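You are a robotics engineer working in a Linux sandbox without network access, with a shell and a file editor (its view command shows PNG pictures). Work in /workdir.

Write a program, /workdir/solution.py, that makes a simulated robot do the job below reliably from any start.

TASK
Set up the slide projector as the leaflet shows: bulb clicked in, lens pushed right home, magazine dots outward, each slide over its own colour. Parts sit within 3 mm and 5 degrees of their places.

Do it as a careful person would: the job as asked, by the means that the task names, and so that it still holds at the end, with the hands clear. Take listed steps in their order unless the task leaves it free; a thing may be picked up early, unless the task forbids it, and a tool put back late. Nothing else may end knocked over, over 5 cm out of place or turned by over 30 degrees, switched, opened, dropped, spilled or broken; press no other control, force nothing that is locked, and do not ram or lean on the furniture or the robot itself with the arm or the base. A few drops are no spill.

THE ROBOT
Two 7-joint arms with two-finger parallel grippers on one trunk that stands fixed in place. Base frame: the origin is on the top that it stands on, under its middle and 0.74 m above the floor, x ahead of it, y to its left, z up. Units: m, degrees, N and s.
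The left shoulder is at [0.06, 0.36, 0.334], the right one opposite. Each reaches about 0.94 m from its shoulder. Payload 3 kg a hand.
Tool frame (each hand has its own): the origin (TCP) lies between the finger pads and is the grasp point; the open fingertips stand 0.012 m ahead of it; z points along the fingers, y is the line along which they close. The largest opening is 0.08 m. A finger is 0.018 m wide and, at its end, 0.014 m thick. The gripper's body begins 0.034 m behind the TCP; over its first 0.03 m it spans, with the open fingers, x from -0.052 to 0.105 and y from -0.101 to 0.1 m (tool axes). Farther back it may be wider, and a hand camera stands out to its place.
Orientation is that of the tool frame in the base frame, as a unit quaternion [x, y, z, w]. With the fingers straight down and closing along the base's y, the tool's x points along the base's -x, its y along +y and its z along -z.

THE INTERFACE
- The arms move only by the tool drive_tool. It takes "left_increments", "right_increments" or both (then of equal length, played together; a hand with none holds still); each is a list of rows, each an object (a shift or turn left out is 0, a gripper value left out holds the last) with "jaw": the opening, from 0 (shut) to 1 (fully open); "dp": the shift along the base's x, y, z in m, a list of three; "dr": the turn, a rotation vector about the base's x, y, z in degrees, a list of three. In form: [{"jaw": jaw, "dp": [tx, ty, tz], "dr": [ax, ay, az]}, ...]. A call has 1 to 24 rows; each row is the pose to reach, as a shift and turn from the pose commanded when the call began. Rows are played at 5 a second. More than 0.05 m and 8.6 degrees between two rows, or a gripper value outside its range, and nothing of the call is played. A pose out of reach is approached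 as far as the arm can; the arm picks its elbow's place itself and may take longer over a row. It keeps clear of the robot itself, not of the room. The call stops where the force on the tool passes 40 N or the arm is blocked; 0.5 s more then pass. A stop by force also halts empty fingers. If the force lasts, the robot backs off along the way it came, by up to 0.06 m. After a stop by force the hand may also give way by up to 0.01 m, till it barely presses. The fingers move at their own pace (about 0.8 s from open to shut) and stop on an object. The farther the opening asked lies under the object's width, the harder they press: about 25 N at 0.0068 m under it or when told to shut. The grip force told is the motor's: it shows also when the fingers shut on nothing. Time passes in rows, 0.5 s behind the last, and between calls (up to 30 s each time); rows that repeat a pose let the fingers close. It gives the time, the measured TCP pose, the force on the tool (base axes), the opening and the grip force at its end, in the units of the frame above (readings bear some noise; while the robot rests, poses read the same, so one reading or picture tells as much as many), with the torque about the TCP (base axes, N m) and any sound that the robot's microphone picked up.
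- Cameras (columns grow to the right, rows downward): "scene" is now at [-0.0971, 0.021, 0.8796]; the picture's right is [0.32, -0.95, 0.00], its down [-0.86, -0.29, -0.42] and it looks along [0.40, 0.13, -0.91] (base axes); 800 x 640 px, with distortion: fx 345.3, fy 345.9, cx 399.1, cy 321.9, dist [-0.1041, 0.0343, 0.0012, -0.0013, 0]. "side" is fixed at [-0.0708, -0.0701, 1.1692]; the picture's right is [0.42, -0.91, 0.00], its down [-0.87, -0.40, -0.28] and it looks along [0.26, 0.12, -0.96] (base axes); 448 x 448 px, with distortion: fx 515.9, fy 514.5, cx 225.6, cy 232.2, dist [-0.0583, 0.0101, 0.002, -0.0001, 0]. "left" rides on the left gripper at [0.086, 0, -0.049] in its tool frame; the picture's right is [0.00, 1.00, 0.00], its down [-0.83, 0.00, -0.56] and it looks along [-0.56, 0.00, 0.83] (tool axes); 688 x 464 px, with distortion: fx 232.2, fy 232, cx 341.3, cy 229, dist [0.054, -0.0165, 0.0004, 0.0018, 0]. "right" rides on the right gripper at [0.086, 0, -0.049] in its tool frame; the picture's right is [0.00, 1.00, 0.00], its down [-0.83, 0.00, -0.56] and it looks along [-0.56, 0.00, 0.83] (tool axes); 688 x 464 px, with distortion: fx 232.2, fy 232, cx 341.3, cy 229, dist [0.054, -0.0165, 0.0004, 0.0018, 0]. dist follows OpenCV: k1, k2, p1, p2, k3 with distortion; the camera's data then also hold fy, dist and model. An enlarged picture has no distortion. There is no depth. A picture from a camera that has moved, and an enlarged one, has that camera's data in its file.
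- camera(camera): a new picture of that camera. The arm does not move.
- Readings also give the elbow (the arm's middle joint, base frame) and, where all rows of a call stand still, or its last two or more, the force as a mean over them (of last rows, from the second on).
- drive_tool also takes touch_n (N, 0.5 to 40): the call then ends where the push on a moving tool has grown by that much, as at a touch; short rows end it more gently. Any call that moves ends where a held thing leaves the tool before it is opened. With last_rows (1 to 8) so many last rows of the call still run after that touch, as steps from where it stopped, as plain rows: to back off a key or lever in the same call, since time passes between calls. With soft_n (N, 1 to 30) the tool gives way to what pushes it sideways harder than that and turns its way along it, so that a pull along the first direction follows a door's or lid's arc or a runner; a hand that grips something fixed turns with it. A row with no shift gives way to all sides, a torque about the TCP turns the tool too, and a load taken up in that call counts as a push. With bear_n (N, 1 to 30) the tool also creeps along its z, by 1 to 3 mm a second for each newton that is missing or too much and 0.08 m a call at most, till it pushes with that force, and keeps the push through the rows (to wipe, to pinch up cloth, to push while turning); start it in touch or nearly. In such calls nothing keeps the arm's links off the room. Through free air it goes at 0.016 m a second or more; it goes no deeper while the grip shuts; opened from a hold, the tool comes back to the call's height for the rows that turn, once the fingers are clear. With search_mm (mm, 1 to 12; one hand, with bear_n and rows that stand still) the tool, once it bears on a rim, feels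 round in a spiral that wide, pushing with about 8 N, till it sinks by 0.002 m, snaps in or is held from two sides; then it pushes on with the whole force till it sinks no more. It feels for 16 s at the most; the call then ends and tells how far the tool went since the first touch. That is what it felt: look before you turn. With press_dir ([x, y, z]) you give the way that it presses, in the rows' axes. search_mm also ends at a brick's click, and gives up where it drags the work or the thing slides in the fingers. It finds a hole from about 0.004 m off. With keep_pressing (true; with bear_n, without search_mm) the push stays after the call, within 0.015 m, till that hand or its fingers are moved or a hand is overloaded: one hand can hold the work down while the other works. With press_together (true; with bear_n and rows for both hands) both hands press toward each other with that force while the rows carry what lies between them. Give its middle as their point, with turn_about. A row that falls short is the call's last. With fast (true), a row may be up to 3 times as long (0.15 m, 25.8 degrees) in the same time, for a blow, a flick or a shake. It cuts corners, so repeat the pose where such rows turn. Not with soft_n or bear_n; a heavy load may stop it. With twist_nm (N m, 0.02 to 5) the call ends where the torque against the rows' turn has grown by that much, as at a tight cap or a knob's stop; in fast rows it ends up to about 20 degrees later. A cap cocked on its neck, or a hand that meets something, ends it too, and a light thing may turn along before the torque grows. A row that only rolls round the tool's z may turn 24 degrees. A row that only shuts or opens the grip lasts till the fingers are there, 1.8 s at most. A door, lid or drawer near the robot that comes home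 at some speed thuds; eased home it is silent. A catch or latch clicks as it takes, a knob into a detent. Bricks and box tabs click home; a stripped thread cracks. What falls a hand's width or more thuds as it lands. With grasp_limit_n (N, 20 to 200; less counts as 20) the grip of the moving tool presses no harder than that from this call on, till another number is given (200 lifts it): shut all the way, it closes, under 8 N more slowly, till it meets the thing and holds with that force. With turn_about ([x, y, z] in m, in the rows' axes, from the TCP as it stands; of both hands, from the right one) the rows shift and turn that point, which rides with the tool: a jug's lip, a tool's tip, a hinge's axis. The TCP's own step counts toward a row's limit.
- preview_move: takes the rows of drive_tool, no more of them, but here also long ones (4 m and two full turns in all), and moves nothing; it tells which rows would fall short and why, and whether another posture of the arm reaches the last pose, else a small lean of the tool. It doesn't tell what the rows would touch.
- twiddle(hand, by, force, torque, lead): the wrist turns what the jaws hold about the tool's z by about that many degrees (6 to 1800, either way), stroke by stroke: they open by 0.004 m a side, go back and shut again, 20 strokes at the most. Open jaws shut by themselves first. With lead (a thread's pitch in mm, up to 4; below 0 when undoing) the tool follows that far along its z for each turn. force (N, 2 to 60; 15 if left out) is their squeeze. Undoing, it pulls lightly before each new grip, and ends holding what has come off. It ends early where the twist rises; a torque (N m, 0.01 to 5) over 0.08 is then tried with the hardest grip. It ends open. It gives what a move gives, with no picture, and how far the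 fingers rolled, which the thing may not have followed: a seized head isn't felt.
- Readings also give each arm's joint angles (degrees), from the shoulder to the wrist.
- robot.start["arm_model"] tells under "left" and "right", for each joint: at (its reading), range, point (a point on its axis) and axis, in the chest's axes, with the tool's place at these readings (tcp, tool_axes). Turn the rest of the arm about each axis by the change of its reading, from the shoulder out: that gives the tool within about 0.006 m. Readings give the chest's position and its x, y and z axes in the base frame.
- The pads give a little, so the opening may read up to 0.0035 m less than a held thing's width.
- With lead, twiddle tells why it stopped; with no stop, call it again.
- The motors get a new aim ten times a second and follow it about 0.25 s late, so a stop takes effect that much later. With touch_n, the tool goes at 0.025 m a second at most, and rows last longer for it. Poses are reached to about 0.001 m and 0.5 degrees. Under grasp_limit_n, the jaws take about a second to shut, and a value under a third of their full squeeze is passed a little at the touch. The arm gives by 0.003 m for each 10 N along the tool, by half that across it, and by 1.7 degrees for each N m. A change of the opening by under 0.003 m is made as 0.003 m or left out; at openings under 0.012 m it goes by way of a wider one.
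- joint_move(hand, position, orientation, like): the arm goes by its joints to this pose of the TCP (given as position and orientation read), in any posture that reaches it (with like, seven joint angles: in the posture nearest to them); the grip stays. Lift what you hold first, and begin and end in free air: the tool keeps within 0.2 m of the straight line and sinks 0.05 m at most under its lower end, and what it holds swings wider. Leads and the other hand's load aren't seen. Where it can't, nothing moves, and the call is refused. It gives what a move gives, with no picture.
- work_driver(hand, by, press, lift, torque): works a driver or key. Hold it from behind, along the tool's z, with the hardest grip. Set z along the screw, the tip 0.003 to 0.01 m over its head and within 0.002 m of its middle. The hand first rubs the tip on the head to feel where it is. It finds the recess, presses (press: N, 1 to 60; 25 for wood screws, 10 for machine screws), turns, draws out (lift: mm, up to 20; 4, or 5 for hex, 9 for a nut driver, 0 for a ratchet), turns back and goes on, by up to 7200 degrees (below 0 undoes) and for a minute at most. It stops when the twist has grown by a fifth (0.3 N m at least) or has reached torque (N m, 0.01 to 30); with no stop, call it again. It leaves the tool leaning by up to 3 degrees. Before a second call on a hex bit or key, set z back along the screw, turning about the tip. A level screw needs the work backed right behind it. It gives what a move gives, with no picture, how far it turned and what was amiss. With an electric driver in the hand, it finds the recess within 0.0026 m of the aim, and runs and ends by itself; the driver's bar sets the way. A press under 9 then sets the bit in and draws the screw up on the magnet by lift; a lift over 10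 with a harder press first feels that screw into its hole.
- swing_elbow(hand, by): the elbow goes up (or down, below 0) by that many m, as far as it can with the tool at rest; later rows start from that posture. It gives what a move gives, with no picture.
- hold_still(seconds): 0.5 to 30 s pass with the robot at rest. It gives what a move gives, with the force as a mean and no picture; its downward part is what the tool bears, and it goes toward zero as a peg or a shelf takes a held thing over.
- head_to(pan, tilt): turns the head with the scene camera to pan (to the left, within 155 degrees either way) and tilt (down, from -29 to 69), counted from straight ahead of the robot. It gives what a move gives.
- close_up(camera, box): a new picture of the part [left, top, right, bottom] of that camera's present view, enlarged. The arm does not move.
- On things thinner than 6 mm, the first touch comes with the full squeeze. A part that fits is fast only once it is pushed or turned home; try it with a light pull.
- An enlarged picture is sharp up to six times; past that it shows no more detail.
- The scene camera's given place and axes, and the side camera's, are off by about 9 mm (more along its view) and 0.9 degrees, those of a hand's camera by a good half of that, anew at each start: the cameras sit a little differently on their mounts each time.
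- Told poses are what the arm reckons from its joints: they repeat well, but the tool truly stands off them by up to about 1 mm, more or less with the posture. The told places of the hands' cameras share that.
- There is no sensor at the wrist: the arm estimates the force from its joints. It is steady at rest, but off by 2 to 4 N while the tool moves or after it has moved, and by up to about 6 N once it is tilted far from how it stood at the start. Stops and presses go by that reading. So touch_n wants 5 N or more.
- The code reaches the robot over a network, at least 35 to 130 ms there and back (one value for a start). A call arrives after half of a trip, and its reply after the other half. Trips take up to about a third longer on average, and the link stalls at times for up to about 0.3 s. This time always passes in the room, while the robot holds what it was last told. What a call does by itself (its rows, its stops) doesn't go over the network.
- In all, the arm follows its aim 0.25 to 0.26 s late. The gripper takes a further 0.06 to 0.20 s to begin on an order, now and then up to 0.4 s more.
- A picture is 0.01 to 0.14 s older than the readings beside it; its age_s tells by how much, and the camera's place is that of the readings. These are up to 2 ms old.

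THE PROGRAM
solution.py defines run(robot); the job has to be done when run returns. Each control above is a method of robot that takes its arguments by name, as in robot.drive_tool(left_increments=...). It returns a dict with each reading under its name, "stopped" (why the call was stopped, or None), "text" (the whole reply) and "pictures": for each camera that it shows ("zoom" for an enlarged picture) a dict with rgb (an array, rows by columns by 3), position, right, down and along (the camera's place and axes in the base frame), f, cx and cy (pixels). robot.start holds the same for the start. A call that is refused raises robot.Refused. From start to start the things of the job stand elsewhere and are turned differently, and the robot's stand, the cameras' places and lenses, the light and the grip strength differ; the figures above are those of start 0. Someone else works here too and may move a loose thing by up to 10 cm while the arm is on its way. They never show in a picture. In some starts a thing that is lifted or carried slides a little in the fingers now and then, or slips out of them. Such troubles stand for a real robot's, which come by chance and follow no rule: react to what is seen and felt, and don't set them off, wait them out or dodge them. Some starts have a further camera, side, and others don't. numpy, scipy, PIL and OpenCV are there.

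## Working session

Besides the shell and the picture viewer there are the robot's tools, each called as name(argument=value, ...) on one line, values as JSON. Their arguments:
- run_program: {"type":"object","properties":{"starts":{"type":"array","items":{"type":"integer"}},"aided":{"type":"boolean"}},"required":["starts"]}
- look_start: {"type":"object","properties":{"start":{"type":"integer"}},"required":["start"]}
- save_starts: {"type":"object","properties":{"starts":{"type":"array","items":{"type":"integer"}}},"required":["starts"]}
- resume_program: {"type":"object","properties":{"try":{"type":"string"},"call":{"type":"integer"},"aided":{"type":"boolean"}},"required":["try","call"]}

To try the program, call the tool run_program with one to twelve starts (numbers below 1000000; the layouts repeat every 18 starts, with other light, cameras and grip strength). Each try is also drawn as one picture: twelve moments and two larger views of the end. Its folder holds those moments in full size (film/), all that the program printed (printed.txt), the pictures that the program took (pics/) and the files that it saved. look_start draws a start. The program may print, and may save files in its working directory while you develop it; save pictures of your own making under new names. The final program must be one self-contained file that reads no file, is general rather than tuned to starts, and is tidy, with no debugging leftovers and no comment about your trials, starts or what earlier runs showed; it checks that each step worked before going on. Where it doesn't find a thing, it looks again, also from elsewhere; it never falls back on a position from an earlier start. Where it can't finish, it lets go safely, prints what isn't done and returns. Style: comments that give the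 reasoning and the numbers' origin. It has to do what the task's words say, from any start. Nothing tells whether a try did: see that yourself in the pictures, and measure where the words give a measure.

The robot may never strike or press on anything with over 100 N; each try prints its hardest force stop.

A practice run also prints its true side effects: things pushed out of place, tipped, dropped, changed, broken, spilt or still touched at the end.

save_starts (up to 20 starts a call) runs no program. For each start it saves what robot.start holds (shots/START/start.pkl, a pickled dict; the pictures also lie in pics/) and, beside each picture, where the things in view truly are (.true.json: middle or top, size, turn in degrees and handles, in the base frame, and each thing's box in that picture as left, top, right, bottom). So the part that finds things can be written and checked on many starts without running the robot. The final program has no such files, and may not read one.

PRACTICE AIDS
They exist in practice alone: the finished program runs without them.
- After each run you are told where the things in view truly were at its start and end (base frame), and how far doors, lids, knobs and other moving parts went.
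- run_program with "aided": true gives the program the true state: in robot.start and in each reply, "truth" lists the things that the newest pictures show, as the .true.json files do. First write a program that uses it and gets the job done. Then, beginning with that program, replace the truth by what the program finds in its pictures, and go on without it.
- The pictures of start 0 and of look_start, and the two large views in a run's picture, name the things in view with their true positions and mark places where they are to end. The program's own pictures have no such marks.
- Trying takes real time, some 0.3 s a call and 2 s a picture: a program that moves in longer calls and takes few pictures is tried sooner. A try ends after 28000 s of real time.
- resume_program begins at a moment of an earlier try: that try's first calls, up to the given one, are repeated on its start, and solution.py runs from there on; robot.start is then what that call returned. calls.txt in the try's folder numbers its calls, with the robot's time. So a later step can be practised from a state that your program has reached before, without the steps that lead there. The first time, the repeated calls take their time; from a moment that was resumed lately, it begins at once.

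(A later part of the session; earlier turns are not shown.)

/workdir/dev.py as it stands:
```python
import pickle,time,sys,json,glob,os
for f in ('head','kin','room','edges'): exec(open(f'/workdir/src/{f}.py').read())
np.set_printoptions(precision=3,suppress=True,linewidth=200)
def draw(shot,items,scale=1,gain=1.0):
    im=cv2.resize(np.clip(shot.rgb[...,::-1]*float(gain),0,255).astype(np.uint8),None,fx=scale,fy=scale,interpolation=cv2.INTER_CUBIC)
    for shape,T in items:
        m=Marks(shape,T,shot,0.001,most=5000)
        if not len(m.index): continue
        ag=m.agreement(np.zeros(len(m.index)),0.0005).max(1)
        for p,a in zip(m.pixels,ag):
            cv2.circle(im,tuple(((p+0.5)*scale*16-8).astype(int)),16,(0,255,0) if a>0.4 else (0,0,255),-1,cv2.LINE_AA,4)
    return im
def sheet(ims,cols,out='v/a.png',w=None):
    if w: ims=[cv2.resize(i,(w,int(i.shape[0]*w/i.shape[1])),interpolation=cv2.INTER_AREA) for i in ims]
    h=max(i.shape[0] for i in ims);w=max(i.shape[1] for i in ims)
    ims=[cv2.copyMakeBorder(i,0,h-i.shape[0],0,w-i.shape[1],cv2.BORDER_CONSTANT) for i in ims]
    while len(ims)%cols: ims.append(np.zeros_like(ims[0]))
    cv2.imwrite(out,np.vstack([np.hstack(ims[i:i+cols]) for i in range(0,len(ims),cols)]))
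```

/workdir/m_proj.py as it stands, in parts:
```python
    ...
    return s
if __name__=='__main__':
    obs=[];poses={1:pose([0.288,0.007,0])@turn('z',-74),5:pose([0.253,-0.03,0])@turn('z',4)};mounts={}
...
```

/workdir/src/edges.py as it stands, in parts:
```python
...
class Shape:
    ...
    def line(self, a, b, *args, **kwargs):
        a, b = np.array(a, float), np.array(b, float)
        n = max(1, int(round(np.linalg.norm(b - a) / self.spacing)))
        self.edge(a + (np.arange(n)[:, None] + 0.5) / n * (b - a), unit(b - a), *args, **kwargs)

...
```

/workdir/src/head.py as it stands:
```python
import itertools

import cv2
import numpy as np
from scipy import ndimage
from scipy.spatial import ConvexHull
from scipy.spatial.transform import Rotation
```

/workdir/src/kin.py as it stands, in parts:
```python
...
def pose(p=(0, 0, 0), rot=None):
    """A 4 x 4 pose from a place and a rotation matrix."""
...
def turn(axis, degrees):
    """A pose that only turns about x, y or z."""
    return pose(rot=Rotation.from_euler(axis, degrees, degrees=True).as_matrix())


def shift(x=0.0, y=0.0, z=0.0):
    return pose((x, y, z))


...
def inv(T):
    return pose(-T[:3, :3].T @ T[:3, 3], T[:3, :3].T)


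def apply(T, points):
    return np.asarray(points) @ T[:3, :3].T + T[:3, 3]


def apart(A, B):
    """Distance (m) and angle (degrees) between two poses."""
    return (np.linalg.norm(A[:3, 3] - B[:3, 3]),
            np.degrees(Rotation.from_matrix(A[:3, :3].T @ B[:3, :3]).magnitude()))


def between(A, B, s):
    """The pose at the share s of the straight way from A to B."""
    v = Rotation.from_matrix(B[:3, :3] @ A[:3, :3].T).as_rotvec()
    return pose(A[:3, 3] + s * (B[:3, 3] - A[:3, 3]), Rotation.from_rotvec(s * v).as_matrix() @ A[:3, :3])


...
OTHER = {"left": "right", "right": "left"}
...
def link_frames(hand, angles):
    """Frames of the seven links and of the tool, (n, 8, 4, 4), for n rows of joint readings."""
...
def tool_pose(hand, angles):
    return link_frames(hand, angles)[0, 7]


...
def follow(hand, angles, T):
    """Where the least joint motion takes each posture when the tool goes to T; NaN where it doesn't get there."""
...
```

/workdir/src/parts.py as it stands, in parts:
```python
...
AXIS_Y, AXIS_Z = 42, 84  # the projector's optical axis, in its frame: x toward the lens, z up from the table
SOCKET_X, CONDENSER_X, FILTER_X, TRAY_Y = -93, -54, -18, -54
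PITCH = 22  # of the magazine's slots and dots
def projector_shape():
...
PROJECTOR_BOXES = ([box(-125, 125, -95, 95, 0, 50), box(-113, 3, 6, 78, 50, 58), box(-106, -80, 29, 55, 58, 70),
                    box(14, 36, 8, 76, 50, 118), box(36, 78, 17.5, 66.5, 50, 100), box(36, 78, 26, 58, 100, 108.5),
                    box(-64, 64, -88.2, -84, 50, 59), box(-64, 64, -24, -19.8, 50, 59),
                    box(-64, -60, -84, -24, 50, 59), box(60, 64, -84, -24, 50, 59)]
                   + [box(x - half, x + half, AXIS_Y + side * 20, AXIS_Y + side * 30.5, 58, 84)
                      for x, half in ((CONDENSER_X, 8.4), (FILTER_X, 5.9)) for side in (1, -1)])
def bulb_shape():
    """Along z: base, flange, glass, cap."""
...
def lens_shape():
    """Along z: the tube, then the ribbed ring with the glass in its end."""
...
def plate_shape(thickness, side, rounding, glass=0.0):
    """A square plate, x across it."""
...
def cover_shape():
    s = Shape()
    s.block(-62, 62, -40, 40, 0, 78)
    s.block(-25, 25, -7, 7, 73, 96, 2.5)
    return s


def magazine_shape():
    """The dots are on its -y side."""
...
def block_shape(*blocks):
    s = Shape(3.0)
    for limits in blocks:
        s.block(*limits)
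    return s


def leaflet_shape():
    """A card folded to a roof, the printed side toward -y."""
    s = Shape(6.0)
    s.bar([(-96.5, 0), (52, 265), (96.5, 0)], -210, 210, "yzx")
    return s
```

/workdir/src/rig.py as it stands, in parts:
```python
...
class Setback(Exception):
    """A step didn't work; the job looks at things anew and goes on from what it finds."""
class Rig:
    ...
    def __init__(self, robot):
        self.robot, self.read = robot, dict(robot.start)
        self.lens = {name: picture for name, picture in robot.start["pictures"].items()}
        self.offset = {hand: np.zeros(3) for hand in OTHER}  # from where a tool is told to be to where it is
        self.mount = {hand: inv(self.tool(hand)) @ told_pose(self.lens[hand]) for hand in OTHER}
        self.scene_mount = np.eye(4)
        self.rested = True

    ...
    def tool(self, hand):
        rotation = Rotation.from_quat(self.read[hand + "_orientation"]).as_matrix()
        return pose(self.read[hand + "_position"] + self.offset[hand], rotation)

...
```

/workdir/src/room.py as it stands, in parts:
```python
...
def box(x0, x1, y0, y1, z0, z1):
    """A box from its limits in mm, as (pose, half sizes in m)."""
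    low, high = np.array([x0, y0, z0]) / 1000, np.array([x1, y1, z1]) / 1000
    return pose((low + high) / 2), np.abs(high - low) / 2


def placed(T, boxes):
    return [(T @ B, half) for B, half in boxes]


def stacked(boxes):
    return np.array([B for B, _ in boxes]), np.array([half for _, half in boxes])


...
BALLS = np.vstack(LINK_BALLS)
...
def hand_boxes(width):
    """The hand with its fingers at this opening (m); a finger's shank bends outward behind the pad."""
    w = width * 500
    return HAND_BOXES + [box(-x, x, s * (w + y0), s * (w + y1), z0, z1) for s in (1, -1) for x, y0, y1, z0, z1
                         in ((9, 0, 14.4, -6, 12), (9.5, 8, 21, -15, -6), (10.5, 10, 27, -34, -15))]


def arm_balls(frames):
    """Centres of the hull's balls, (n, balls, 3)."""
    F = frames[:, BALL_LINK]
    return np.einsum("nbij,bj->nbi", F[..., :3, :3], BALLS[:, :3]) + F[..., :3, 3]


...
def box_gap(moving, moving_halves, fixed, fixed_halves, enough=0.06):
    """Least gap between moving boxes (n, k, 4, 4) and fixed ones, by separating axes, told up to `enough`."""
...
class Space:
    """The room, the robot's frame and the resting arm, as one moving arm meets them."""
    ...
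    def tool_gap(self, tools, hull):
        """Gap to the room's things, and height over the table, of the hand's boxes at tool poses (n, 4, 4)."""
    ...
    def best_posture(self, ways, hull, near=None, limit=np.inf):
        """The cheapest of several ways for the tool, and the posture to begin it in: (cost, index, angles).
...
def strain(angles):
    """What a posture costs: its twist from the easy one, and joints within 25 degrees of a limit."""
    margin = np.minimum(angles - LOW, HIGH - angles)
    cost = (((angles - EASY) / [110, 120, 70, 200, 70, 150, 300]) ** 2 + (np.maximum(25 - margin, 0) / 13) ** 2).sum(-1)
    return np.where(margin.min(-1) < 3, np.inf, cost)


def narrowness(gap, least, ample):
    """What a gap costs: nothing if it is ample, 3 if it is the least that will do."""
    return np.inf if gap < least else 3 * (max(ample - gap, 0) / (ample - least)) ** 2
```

run_program(starts=[0,13], aided=true)

```text
start 0: the program ran to its end; ended at 18 s after 20 calls; force stops 0; side effects: none; picture: runs/009_start0/film.png
truly, at the start (base frame, m): slide projector middle [0.215, 0.152, 0.059], turned -6.0 degrees; condenser lens middle [0.21, 0.4, 0.03], turned -82.0 degrees; heat filter middle [0.216, 0.356, 0.03], turned -82.0 degrees; lamp house cover middle [0.343, 0.424, 0.048], turned -12.0 degrees; projection lens middle [0.347, -0.053, 0.028], turned -145.0 degrees; slide magazine middle [0.382, -0.212, 0.014], turned 105.0 degrees; red slide middle [0.189, -0.155, 0.029], turned -62.0 degrees; white slide middle [0.138, -0.06, 0.029], turned -62.0 degrees; blue slide middle [0.206, -0.187, 0.029], turned -62.0 degrees; yellow slide middle [0.155, -0.092, 0.029], turned -62.0 degrees; green slide middle [0.172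, -0.124, 0.029], turned -62.0 degrees; projector bulb middle [0.315, 0.535, 0.014], turned 85.0 degrees; glass rack middle [0.213, 0.378, 0.01], turned -82.0 degrees; lamp block middle [0.21, 0.495, 0.01], turned -90.0 degrees
truly, at the end (base frame, m): slide projector middle [0.215, 0.152, 0.059], turned -6.0 degrees; condenser lens middle [0.21, 0.4, 0.03], turned -82.0 degrees; heat filter middle [0.216, 0.356, 0.03], turned -82.0 degrees; lamp house cover middle [0.343, 0.424, 0.048], turned -12.0 degrees; projection lens middle [0.347, -0.053, 0.028], turned -145.0 degrees; slide magazine middle [0.382, -0.212, 0.014], turned 105.0 degrees; red slide middle [0.189, -0.155, 0.029], turned -62.0 degrees; white slide middle [0.138, -0.06, 0.029], turned -62.0 degrees; blue slide middle [0.206, -0.187, 0.029], turned -62.0 degrees; yellow slide middle [0.155, -0.092, 0.029], turned -62.0 degrees; green slide middle [0.172, -0.124, 0.029], turned -62.0 degrees; projector bulb middle [0.315, 0.535, 0.014], turned 85.0 degrees; lamp block middle [0.21, 0.495, 0.01], turned -90.0 degrees
route left 1 0.01
   off [ 3.  0. -3.  0. -1. -0.  0.]
route right 1 0.01
   off [ 2. -0. -2.  0. -0.  0.  0.]
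left True [ 4.70014483 -0.24693131 -0.8311154 ] [0.25468851 0.07189021 0.22439021]
right True [1.6875142  1.07740648 8.63073479] [-0.00508021  0.38588518  0.29823838]
route left 1 0.01
   off [ 2.  0. -2.  0. -1.  0.  0.]

start 13: the program ran to its end; ended at 22 s after 22 calls; force stops 0; side effects: none; picture: runs/009_start13/film.png
truly, at the start (base frame, m): slide projector middle [0.258, -0.123, 0.059], turned 89.0 degrees; condenser lens middle [0.246, 0.115, 0.03], turned -109.0 degrees; heat filter middle [0.232, 0.074, 0.03], turned -109.0 degrees; lamp house cover middle [0.4, 0.178, 0.048], turned -105.0 degrees; projection lens middle [0.424, -0.145, 0.023], turned -112.0 degrees; slide magazine middle [0.487, -0.519, 0.014], turned -129.0 degrees; red slide middle [0.338, -0.412, 0.029], turned -67.0 degrees; white slide middle [0.296, -0.312, 0.029], turned -67.0 degrees; blue slide middle [0.352, -0.445, 0.029], turned -67.0 degrees; yellow slide middle [0.31, -0.346, 0.029], turned -67.0 degrees; green slide middle [0.324, -0.379, 0.029], turned -67.0 degrees; projector bulb middle [0.062, 0.238, 0.014], turned 115.0 degrees; leaflet middle [0.638, -0.074, 0.133], turned -85.0 degrees; slide rack middle [0.324, -0.379, 0.009], turned -67.0 degrees; lens cradle middle [0.425, -0.325, 0.008], turned -90.0 degrees; glass rack middle [0.239, 0.095, 0.01], turned -109.0 degrees
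truly, at the end (base frame, m): slide projector middle [0.258, -0.123, 0.059], turned 89.0 degrees; condenser lens middle [0.246, 0.115, 0.03], turned -109.0 degrees; heat filter middle [0.232, 0.074, 0.03], turned -109.0 degrees; lamp house cover middle [0.4, 0.178, 0.048], turned -105.0 degrees; projection lens middle [0.424, -0.145, 0.023], turned -112.0 degrees; slide magazine middle [0.487, -0.519, 0.014], turned -129.0 degrees; red slide middle [0.338, -0.412, 0.029], turned -67.0 degrees; white slide middle [0.296, -0.312, 0.029], turned -67.0 degrees; blue slide middle [0.352, -0.445, 0.029], turned -67.0 degrees; yellow slide middle [0.31, -0.346, 0.029], turned -67.0 degrees; green slide middle [0.324, -0.379, 0.029], turned -67.0 degrees; projector bulb middle [0.062, 0.238, 0.014], turned 115.0 degrees
route left 2 0.07
   off [ 0. -0. -1.  0.  0. -0. -0.]
   off [ 3.  0. -2.  0. -1. -0.  1.]
route right 1 0.01
   off [ 2.  0. -2.  0. -1.  0.  0.]
left True [-5.93466387 -1.30284596  0.65329036] [ 0.24441837 -0.26970048 -0.02296009]
right True [-1.96571808 -5.91486681 -4.71790638] [ 0.03443055 -0.05558184 -0.07553156]
route left 1 0.01
   off [ 3. -0. -3.  0. -1. -0.  1.]
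```

```bash
cd /workdir && cat > t9.py <<'EOF'
from dev import *
ims=[]
for r in ('009_start0','009_start13'):
    d=pickle.load(open(f'runs/{r}/over.pkl','rb'))
    ims.append(np.hstack([cv2.resize(d['scene']['pic']['rgb'],(1280,800),interpolation=cv2.INTER_AREA),np.vstack([cv2.resize(d[k]['pic']['rgb'],(600,400)) for k in('left','left2')])])[...,::-1])
sheet(ims,1)
EOF
python3 t9.py
```

```text
(no output)
```

View /workdir/v/a.png

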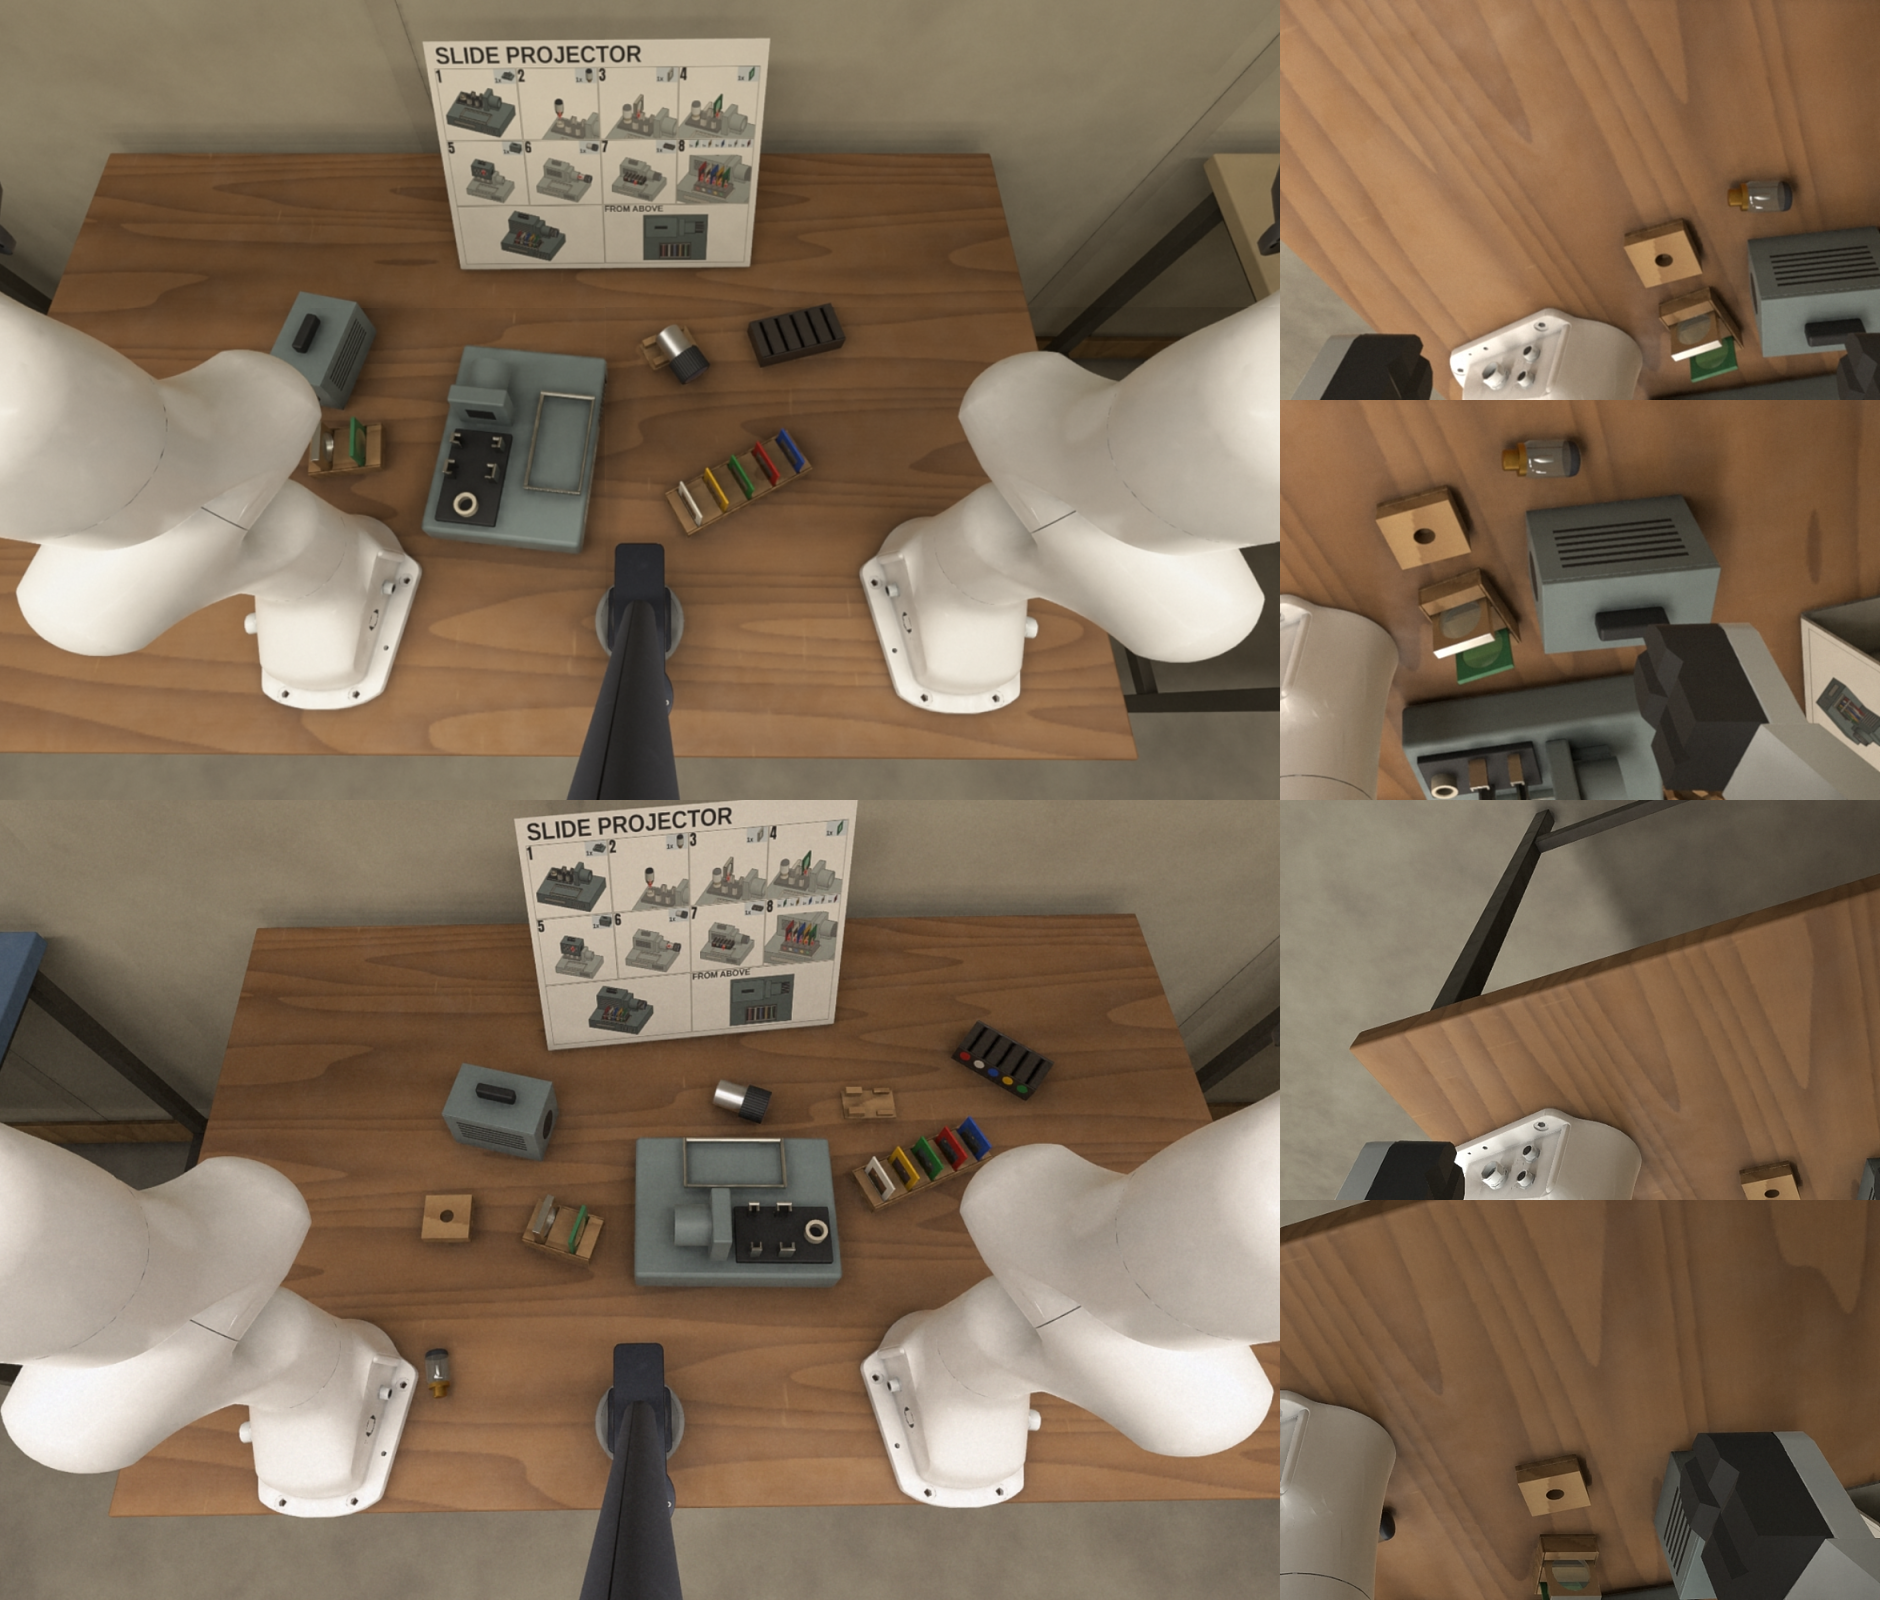

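```bash
cd /workdir && sed -i "s/for f in ('head','kin','room','edges')/for f in ('head','kin','room','edges','parts')/" dev.py && cat > t9.py <<'EOF'
from dev import *
eye=np.array([-0.1,0,0.88]); x,y=np.meshgrid(np.arange(0.1,0.62,0.02),np.arange(0.1,0.64,0.02)); P=np.stack([x,y,0*x+.02],-1).reshape(-1,3)
w=np.where(P[:,0]>0.17,1,0.4)
def hid(q):
    F=link_frames('left',q); B=np.vstack([arm_balls(F)[0],apply(F[0,7],[[0,.07,-.08],[0,-.07,-.08],[.07,0,-.06],[0,0,0]])]); r=np.r_[BALLS[:,3],[.05]*4]
    way=P-eye; tb=B-eye; s=np.clip(way@tb.T/(way**2).sum(1)[:,None],0,1)
    return ((np.linalg.norm(s[...,None]*way[:,None]-tb,axis=-1)<r).any(1)*w).sum()/w.sum()
res=[]
for q1 in range(-30,50,10):
  for q2 in range(-50,11,10):
    for q3 in range(-100,-20,10):
        q=np.array([q1,q2,q3,135,0,60,-45.]); T=tool_pose('left',q)
        if T[1,3]>0.55 and T[1,3]<0.8 and T[2,3]>0.3: res.append((hid(q),q[:3],T[:3,3]))
for r in sorted(res,key=lambda r:r[0])[:12]: print(r)
print(hid(np.array([-65,-15,0,135,0,60,-45.])))
for q in ([0,-30,-50,135,0,60,-45.],[10,-30,-60,135,0,60,-45.],[0,-20,-50,135,0,60,-45.]):
    T=tool_pose('left',np.array(q)); T[:3,:3]=(turn('z',50)@turn('y',180)@turn('z',45))[:3,:3]; T[2,3]=0.36
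    a=follow('left',q,T)[0]; print(a,hid(a),T[:3,3],strain(a))
EOF
python3 t9.py
```

```text
(np.float64(0.06905210295040802), array([ 30., -30., -70.]), array([0.434, 0.625, 0.306]))
(np.float64(0.06905210295040802), array([ 30., -30., -60.]), array([0.471, 0.567, 0.341]))
(np.float64(0.06967984934086627), array([ 30., -50., -80.]), array([0.401, 0.668, 0.316]))
(np.float64(0.06967984934086627), array([ 30., -50., -70.]), array([0.433, 0.626, 0.373]))
(np.float64(0.06967984934086627), array([ 30., -50., -60.]), array([0.455, 0.576, 0.427]))
(np.float64(0.06967984934086627), array([ 30., -40., -70.]), array([0.436, 0.624, 0.34 ]))
(np.float64(0.06967984934086627), array([ 30., -40., -60.]), array([0.466, 0.569, 0.385]))
(np.float64(0.07124921531701191), array([ 20., -20., -50.]), array([0.467, 0.574, 0.319]))
(np.float64(0.07250470809792842), array([ 20., -40., -70.]), array([0.384, 0.686, 0.34 ]))
(np.float64(0.07250470809792842), array([ 20., -40., -60.]), array([0.424, 0.637, 0.385]))
(np.float64(0.07250470809792842), array([ 20., -40., -50.]), array([0.454, 0.578, 0.426]))
(np.float64(0.07250470809792842), array([ 20., -30., -70.]), array([0.382, 0.686, 0.306]))
0.18016321406151914
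[ -6.576 -21.364 -37.755 132.145 -14.165  65.71  -31.449] 0.10389202762084115 [0.367 0.7   0.36 ] 0.34237757831209814
[ -1.023 -22.324 -41.598 131.771 -16.005  66.148 -28.801] 0.09824231010671688 [0.375 0.695 0.36 ] 0.4139480769454538
[ -5.637 -21.265 -38.448 131.898 -14.322  65.737 -31.146] 0.10389202762084115 [0.369 0.7   0.36 ] 0.35302567488237047
```

```bash
cd /workdir && python3 - <<'EOF'
s=open('/workdir/src/rig.py').read()
s=s.replace('''        self.offset = {hand: np.zeros(3) for hand in OTHER}  # from where a tool is told to be to where it is
''','').replace('self.read[hand + "_position"] + self.offset[hand]','self.read[hand + "_position"]')
s=s.replace('''{name: picture for name, picture in robot.start["pictures"].items()}''','robot.start["pictures"]')
open('/workdir/src/rig.py','w').write(s)
s=open('/workdir/src/head.py').read()
s=s.replace('import itertools\n','import itertools\nfrom collections import namedtuple\n')
open('/workdir/src/head.py','w').write(s)
EOF
cat > src/kit.py <<'EOF'


# ---------------------------------------------------------------- how each part is held and where it goes
Grip = namedtuple("Grip", "T width cost")  # the tool in the part's frame, and the part's width there
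PAD = 0.003  # the pads' middle lies this far ahead of the TCP


def grips(at, closing, approach, width, leans=(0,), cost=0.0):
    """Grips with the pads' middle at this point of a part, either way round, leaning about the closing line."""
    return [Grip(pose(np.array(at) / 1000, np.column_stack([np.cross(y, approach), y, approach]))
                 @ turn("y", lean) @ shift(z=-PAD), width / 1000, cost + (lean / 40) ** 2)
            for y in (closing, -closing) for lean in leans]


def mm(x=0.0, y=0.0, z=0.0):
    return shift(x / 1000, y / 1000, z / 1000)


class Part:
    """A thing on the table. `alike` lists the turns that leave it as it was.

    For a part that is to be put in, `seat` is its place in the frame of its `home`, `entry` the offsets (mm)
    by which it gets there, from far to near, and `push` the force (N) that tells that it is down.
    """

    def __init__(self, name, shape, boxes, alike=(np.eye(4),), grips=(), home=None, seat=None, entry=(), push=8):
        self.name, self.shape, self.boxes, self.alike, self.grips = name, shape, boxes, alike, grips
        self.home, self.seat, self.entry, self.push = home, seat, entry, push
        self.landings = [(0.0, np.eye(4))]  # (cost, its pose relative to the seat when it is let go)
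        self.T = None  # where it is; relative to the tool while it is held
        self.hand = None
        self.done = False


def plate_grips(thickness, side, by_faces):
    top = side / 2 - 6  # the shanks then stay above the plate's neighbours
    return (grips((0, 0, top), X, -Z, thickness, (0, 15, -15, 30, -30), by_faces)
            + grips((0, 0, top - 4), Y, -Z, side, (0, 15, -15, 30, -30), 2 - by_faces))


def make_kit():
    half_turn = [np.eye(4), turn("z", 180)]
    round_about = [turn("z", angle) for angle in range(0, 360, 15)]
    projector = Part("projector", projector_shape(), PROJECTOR_BOXES)
    bulb = Part("bulb", bulb_shape(), [box(-14, 14, -14, 14, -17.6, 28.5), box(-8, 8, -8, 8, -28.5, -17.6)], round_about,
                grips((0, 0, 12), Y, -Z, 28) + grips((2, 0, 5), Y, -X, 28, (0, 12, -12, 25, -25, 45, -45), 1)
                + grips((2, 0, -6), Y, -X, 28, (0, 20, -20), 2) + grips((2, 0, 0), Z, -X, 57, (0,), 3),
                projector, mm(SOCKET_X, AXIS_Y, 87.5), [(0, 0, 45), (0, 0, 16)], 30)
    glasses = [Part(name, plate_shape(thickness, 52, 0.8, 20), [box(-thickness / 2, thickness / 2, -26, 26, -26, 26)],
                    half_turn, plate_grips(thickness, 52, 2), projector, mm(x, AXIS_Y, AXIS_Z), [(0, 0, 68), (0, 0, 31)])
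               for name, thickness, x in (("condenser", 10, CONDENSER_X), ("heat filter", 5, FILTER_X))]
    cover = Part("cover", cover_shape(), [box(-62, 62, -40, 40, 0, 78), box(-25, 25, -7, 7, 78, 96)], half_turn,
                 grips((0, 0, 89), Y, -Z, 14) + grips((0, 0, 92), Y, -Z, 14, (15, -15, 30, -30), 0.5)
                 + grips((0, 0, 89), X, -Z, 50, (0,), 1.5),
                 projector, mm(-55, AXIS_Y, 50), [(0, 0, 90), (0, 0, 72)])
    lens = Part("lens", lens_shape(), [box(-18, 18, -18, 18, -36, 4), box(-23, 23, -23, 23, 4, 36)], round_about,
                grips((2, 0, 21), Y, -X, 46, (0, 15, -15, 30, -30, 45, -45)) + grips((2, 0, -20), Y, -X, 36, (0, 20, -20), 4),
                projector, mm(74, AXIS_Y, AXIS_Z) @ turn("y", 90), [(48, 0, 45), (48, 0, 0), (44, 0, 0)], 30)
    magazine = Part("magazine", magazine_shape(), [box(-59, 59, -29, 29, 0, 28)], [np.eye(4)],
                    grips((33, 0, 24), Y, -Z, 58, (0, 10, -10)) + grips((-25, 0, 22), Y, -Z, 58, (0, 25, -25), 3),
                    projector, mm(0, TRAY_Y, 50), [(0, 0, 60), (0, 0, 15)])
    # The cover stands in the way of the hand's body, so the magazine lands on its outer edge, leaning outward.
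    magazine.landings = [(lean / 8, mm(0, -28.6) @ turn("x", lean) @ mm(0, 29)) for lean in (7, 9, 11)]
    slides = [Part(colour + " slide", plate_shape(3, 50, 1), [box(-1.5, 1.5, -25, 25, -25, 25)], half_turn,
                   plate_grips(3, 50, 0), magazine, mm(PITCH * (k - 2), 0, 29), [(0, 0, 70), (0, 0, 29)])
              for k, colour in enumerate(("red", "white", "blue", "yellow", "green"))]
    steps = [bulb, *glasses, cover, lens, magazine, *slides]
    slope = np.degrees(np.arctan2(265, 148.5))
    leaflet = Part("leaflet", leaflet_shape(), placed(mm(0, -96.5) @ turn("x", slope), [box(-210, 210, 0, 304, -25, 3)])
                   + [box(-210, 210, -40, 100, 0, 95), box(-210, 210, 10, 100, 0, 190), box(-210, 210, 45, 100, 0, 268)])
    others = [Part(name, block_shape(limits), [box(*limits)], half_turn) for name, limits in (
        ("glass rack", (-45, 45, -30, 30, 0, 20)), ("slide rack", (-90, 90, -29.5, 29.5, 0, 18)),
        ("lamp block", (-30, 30, -30, 30, 0, 19)), ("lens cradle", (-36, 36, -22, 22, 0, 16)))]
    return {part.name: part for part in [projector, leaflet] + steps + others}, steps
EOF
cat > src/plan.py <<'EOF'


# ---------------------------------------------------------------- choosing hands, grips and postures
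Visit = namedtuple("Visit", "cost poses angles choice")  # the tool's way, the posture to begin in, what was chosen
NOWHERE = Visit(np.inf, None, None, None)
PARK = np.array([20, -35, -62, 135, -25, 65, -40.0])  # out to the side, where the arm hides little of the table
HOVER = 0.075  # from this far back, the hand's camera has a part in the middle of its picture
HANDOVER_COST = 5.0


def sampled(poses, step=0.012):
    return [between(a, b, s) for a, b in zip(poses, poses[1:])
            for s in np.linspace(0, 1, int(apart(a, b)[0] / step) + 2)]


class Planner:
    """Knows where the things are, and finds ways for the hands among them."""

    def __init__(self, rig):
        self.rig = rig
        self.kit, self.steps = make_kit()
        self.unseen = []  # boxes that stand for things not yet found

    def where(self, part):
        return self.rig.tool(part.hand) @ part.T if part.hand else part.T

    def hull(self, hand):
        """The hand's boxes with those of its load."""
        return hand_boxes(self.rig.width(hand)) + [
            b for part in self.kit.values() if part.hand == hand for b in placed(part.T, part.boxes)]

    def boxes(self, without=()):
        return self.unseen + [b for part in self.kit.values() if part.T is not None and not part.hand
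                              and part not in without for b in placed(part.T, part.boxes)]

    def space(self, hand, without=(), other_angles=PARK):
        return Space(hand, self.boxes(without), other_angles, self.hull(OTHER[hand]))

    def best_visit(self, space, ways, hull, limit=np.inf):
        """The cheapest of these ways (cost, tool poses, choice) that the hand has room for."""
        if not ways:
            return NOWHERE
        clear = []
        gaps, lows = space.tool_gap(np.array([poses[-1] for _, poses, _ in ways]), hull)
        for (cost, poses, choice), gap, low in zip(ways, gaps, lows):
            if gap > 0.001 and low > 0.0005 and cost < limit:
                gap = space.tool_gap(np.array(sampled(poses) or poses), hull)[0].min()
                clear.append((cost + narrowness(gap, 0.001, 0.012), poses, choice))
        cost, index, angles = space.best_posture([way[:2] for way in clear], hull, self.rig.angles(space.hand), limit)
        return NOWHERE if index is None else Visit(cost, clear[index][1], angles, clear[index][2])

    def pick_visit(self, hand, part, grip, limit=np.inf):
        """How this hand takes the part where it lies; the choice is (turn of the part, opening)."""
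        space = self.space(hand, [part])
        ways = []
        for same in part.alike:
            tool = part.T @ same @ grip.T
            if tool[2, 2] < -0.3:
                ways.append((0.0, [tool @ shift(z=-HOVER), tool], same))
        best = NOWHERE
        for play, cost in ((0.016, 0.0), (0.006, 1.5)):
            opening = min(grip.width + play, 0.08)
            visit = self.best_visit(space, ways, hand_boxes(opening), min(limit, best.cost) - cost)
            if visit.poses:
                best = visit._replace(cost=visit.cost + cost, choice=(visit.choice, opening))
        return best

    @staticmethod
    def entry_poses(part, landing, held):
        """The tool's way into the seat, for a part held at this pose."""
        last = part.seat @ landing @ inv(held)
        return [part.home.T @ mm(*offset) @ last for offset in part.entry] + [part.home.T @ last]

    def seat_visit(self, hand, part, held, width, limit=np.inf):
        """How this hand puts the part in; the choice is the part's pose relative to the seat."""
        ways = [(cost, self.entry_poses(part, landing @ same, held), landing @ same)
                for cost, landing in part.landings for same in part.alike]
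        return self.best_visit(self.space(hand, [part]), ways, hand_boxes(width + 0.005), limit)

    @staticmethod
    def hands_apart(part, held, width, grip):
        """Turns of the part with which a second hand has room for this grip, each with a cost."""
        first = stacked(hand_boxes(width + 0.008))
        boxes, halves = stacked(hand_boxes(min(grip.width + 0.012, 0.08)))
        tools = np.array([held @ same @ grip.T @ shift(z=-back) for same in part.alike for back in (0, 0.02, 0.05)])
        gaps = box_gap(tools[:, None] @ boxes, halves, *first).reshape(-1, 3).min(1)
        # The wrists need room too, so the hands come from well apart.
        costs = [narrowness(gap, 0.003, 0.015) + 2 * max(T[2, 2], 0) if T[2, 2] < 0.45 else np.inf
                 for gap, T in zip(gaps, tools[::3])]
        return [(cost, same) for cost, same in zip(costs, part.alike) if cost < np.inf]

    def plan_pick(self, part):
        """The hand, grip and visit to take a part with: one that will also put it in, else one to pass it on."""
        choices = sorted(itertools.product(part.grips, OTHER), key=lambda choice: choice[0].cost)
        best, picks, seats = (np.inf, None), {}, {}
        for i, (grip, hand) in enumerate(choices):
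            picks[i] = self.pick_visit(hand, part, grip, best[0] - grip.cost)
            so_far = grip.cost + picks[i].cost
            if so_far < best[0]:
                total = so_far + self.seat_visit(hand, part, inv(grip.T), grip.width, best[0] - so_far).cost
                if total < best[0]:
                    best = (total, i)
        for i, (grip, hand) in enumerate(choices):
            so_far = grip.cost + picks[i].cost + HANDOVER_COST
            for j, (second, taker) in enumerate(choices):
                if taker != hand and so_far + second.cost < best[0]:
                    room = min([cost for cost, _ in self.hands_apart(part, inv(grip.T), grip.width, second)] + [np.inf])
                    if so_far + second.cost + room < best[0]:
                        if j not in seats:
                            seats[j] = self.seat_visit(taker, part, inv(second.T), second.width).cost
                        # A second hand that can't put the part in either passes it back.
                        total = so_far + second.cost + room + min(seats[j], 4 * HANDOVER_COST)
                        if total < best[0]:
                            best = (total, i)
        if best[1] is None:
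            raise Setback(f"no hand can get at the {part.name}")
        grip, hand = choices[best[1]]
        return hand, grip, picks[best[1]], best[0]
EOF
cat > t_plan.py <<'EOF'
from dev import *
for f in ('rig','kit','plan'): exec(open(f'/workdir/src/{f}.py').read())
NAMES={'slide projector':'projector','condenser lens':'condenser','lamp house cover':'cover','projection lens':'lens','slide magazine':'magazine','projector bulb':'bulb'}
def truth_pose(t,bulb_yaw=0):
    n=NAMES.get(t['name'],t['name']); c=np.array(t['centre']); T=pose(c)@turn('z',t['yaw'])
    if n=='bulb': return n,pose(c)@turn('z',bulb_yaw)@turn('y',-90)@turn('z',0) if t['tilt']>45 else pose(c)
    if n=='lens': return n,T@turn('y',90)
    if n in('condenser','heat filter') or n.endswith(' slide'): return n,T
    return n,T@shift(z=-t['size'][2]/2)
def load(s):
    th={}
    for k in range(s%18,60,18):
        for f in glob.glob(f'shots/{k}/pics/*.true.json'):
            for t in json.load(open(f))['things']: th[t['name']]=t
    return th
class FakeRig:
    def angles(s,h): return PARK
    def width(s,h): return 0.08
if __name__=='__main__':
  for s in map(int,sys.argv[1:]):
    P=Planner(FakeRig()); th=load(s)
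    for t in th.values():
        n,T=truth_pose(t); P.kit[n].T=T
    print('==',s,'missing',[n for n,p in P.kit.items() if p.T is None],'proj yaw',th['slide projector']['yaw'])
    for p in P.steps:
        if p.T is not None:
          for by in ((0,45,90,135,180,225,270,315) if p.name=='bulb' else (0,)):
            if p.name=='bulb': p.T=truth_pose(th['projector bulb'],by)[1]
            t=time.time()
            try:
                h,g,v,c=P.plan_pick(p); sv=P.seat_visit(h,p,inv(g.T),g.width)
                print('  %-12s %3d %-5s grip %2d w%2.0f pick %.1f seat %.1f tot %.1f  %.1fs'%(p.name,by,h,[x is g for x in p.grips].index(True),g.width*1000,v.cost,sv.cost,c,time.time()-t),v.angles.round(),None if sv.angles is None else sv.angles.round())
            except Setback as e: print('  ',by,e,'%.1fs'%(time.time()-t))
        p.T=p.home.T@p.seat
EOF
OMP_NUM_THREADS=1 python3 t_plan.py 1 13
```

```text
== 1 missing ['lamp block'] proj yaw -74.0
  bulb           0 right grip 21 w28 pick 2.9 seat inf tot 13.3  2.3s [  54.   43.   22.   97.    6.   49. -113.] None
  bulb          45 right grip 22 w57 pick 4.2 seat inf tot 16.5  1.2s [ 47.  43.  37. 102. -35.  46. -34.] None
  bulb          90 right grip 22 w57 pick 1.9 seat inf tot 14.3  2.0s [  58.   40.   19.   99.    3.   46. -109.] None
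  bulb         135 right grip  2 w28 pick 3.9 seat inf tot 32.9  1.0s [ 52.  40.  30. 104. -28.  44. -38.] None
  bulb         180 right grip  4 w28 pick 1.5 seat 9.4 tot 12.0  1.2s [ 47.  43.  32. 100. -14.  46. -98.] [ 52.  66.  40.  69. -57. 137. -13.]
  bulb         225 right grip 23 w57 pick 4.2 seat inf tot 16.5  1.1s [ 47.  43.  37. 102. -35.  46. -34.] None
  bulb         270 right grip 23 w57 pick 1.9 seat inf tot 14.3  1.9s [  58.   40.   19.   99.    3.   46. -109.] None
  bulb         315 right grip  9 w28 pick 4.9 seat inf tot 33.9  0.9s [ 42.  47.  44. 101. -42.  49. -30.] None
  condenser      0 right grip 15 w52 pick 2.5 seat 2.3 tot 4.7  1.3s [ 61.  31.  12. 108.  -9.  42.  -9.] [ 42.   7.  18. 137.  -3.  36. -44.]
  heat filter    0 right grip 10 w52 pick 1.2 seat 2.2 tot 3.4  1.1s [ 51.  26.  20. 118. -14.  38.  -7.] [ 64.   3.  -7. 142.   1.  35. -50.]
  cover          0 right grip  0 w14 pick 1.8 seat 1.6 tot 3.3  1.0s [ 52.  50.  21.  71. -18.  63. -17.] [ 48.  -0.  11. 135.   0.  45. -46.]
  lens           0 left  grip  0 w46 pick 1.5 seat 2.1 tot 3.6  0.6s [ 39.  35.  19. 106.   3.  48. -33.] [  30.   23.   28.  123.  -17.   38. -185.]
  magazine       0 right grip  3 w58 pick 4.8 seat 5.8 tot 10.6  0.3s [-24.  -7.  15. 171.   7.  16.  49.] [ 75.  -9. -17. 164. -22.  20. -28.]
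  red slide      0 left  grip  6 w 3 pick 3.9 seat 2.5 tot 6.6  1.1s [59. 48. 13. 80.  6. 54. 84.] [ 78. -14. -13. 162. -33.  34. -70.]
  white slide    0 left  grip  5 w 3 pick 2.7 seat 5.2 tot 8.0  1.0s [ 71.  29.   4. 111.  -3.  41. -84.] [ 29. -13.  38. 158.  14.  33.  70.]
  blue slide     0 left  grip  5 w 3 pick 1.6 seat 4.0 tot 5.6  1.2s [ 69.  55.   8.  65.  -7.  61. -84.] [ 67.  -7.  -2. 154.  -1.  32. -99.]
  yellow slide   0 left  grip 11 w50 pick 1.4 seat 2.2 tot 5.8  1.3s [65. 47. 12. 78. -8. 71.  7.] [ 41.   4.  25. 139.  -5.  52.  -5.]
  green slide    0 left  grip 10 w50 pick 1.4 seat 1.6 tot 5.0  1.0s [67. 40.  9. 91. -7. 49.  7.] [ 63.   0.   2. 147.  -0.  33.  -9.]
== 13 missing ['lamp block'] proj yaw 89.0
  bulb           0 right grip 22 w57 pick 3.3 seat inf tot 16.1  1.4s [ 46.  33.  38. 126. -57.  20.  41.] None
   45 no hand can get at the bulb 0.1s
  bulb          90 right grip  6 w28 pick 5.4 seat 2.0 tot 8.7  0.5s [ 80.  27.  -1. 130. -73.  -5.  63.] [ 12.   8.  11. 152.  21.  83.   9.]
  bulb         135 right grip  6 w28 pick 5.6 seat 2.0 tot 8.9  0.5s [ 56.  29.  31. 130.  32.  11. -84.] [ 12.   8.  11. 152.  21.  83.   9.]
  bulb         180 right grip 23 w57 pick 3.3 seat inf tot 16.1  1.5s [ 46.  33.  38. 126. -57.  20.  41.] None
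   225 no hand can get at the bulb 0.2s
  bulb         270 right grip 13 w28 pick 3.7 seat inf tot 12.6  1.5s [ 75.  28.   5. 128. -72.  -2.  62.] None
  bulb         315 right grip 21 w28 pick 5.1 seat inf tot 14.2  2.1s [ 80.  25.   8. 128.  40.  18. -85.] None
  condenser      0 left  grip 18 w52 pick 1.6 seat 2.9 tot 5.0  1.4s [ 44.   2.  22. 153. -27.  51. -21.] [ 70.  30.   8.  98. -11.  81.  -9.]
  heat filter    0 left  grip 11 w52 pick 1.9 seat 2.2 tot 4.3  1.3s [ 34.  -4.  31. 158. -14.  37. -32.] [ 71.  16.   3. 120.  -6.  58. -13.]
  cover          0 left  grip  0 w14 pick 1.3 seat 1.0 tot 2.3  0.5s [ 49. -10. -22. 158.  -8.  32. -71.] [ 71.   9.   3. 123.  -1.  48. -17.]
  lens           0 right grip  8 w46 pick 2.4 seat 2.1 tot 4.6  0.8s [  7.   7.  15. 152.  43.  29.  96.] [ 52.   5.  17. 144.  -9.  46. -13.]
  magazine       0 right grip  1 w58 pick 1.6 seat 4.2 tot 5.9  0.4s [-33.   9.   7. 149.  24.  22.  80.] [ 25.  -3.  22. 153.  -1.  42. -42.]
  red slide      0 right grip  3 w 3 pick 3.0 seat 1.3 tot 4.8  0.7s [-10.   2.   8. 152. -15.  55. -12.] [ 20.  -8.  10. 153.  18.  63.  18.]
   0 no hand can get at the white slide 0.7s
  blue slide     0 right grip 11 w50 pick 2.4 seat 5.6 tot 10.1  0.9s [ -0.  -8. -23. 164.  13.  35.  33.] [ -3. -18.  53. 158.   6.  45. -47.]
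  yellow slide   0 left  grip 15 w50 pick 1.5 seat 2.9 tot 6.4  0.9s [64. 51. 10. 73. -9. 57.  8.] [ 57.  11.   4. 132.  -1.  37. -29.]
  green slide    0 left  grip 10 w50 pick 1.7 seat 1.6 tot 5.2  1.2s [69. 60.  2. 56. -2. 64.  4.] [ 43.   8.  17. 136.  -4.  36. -28.]
```

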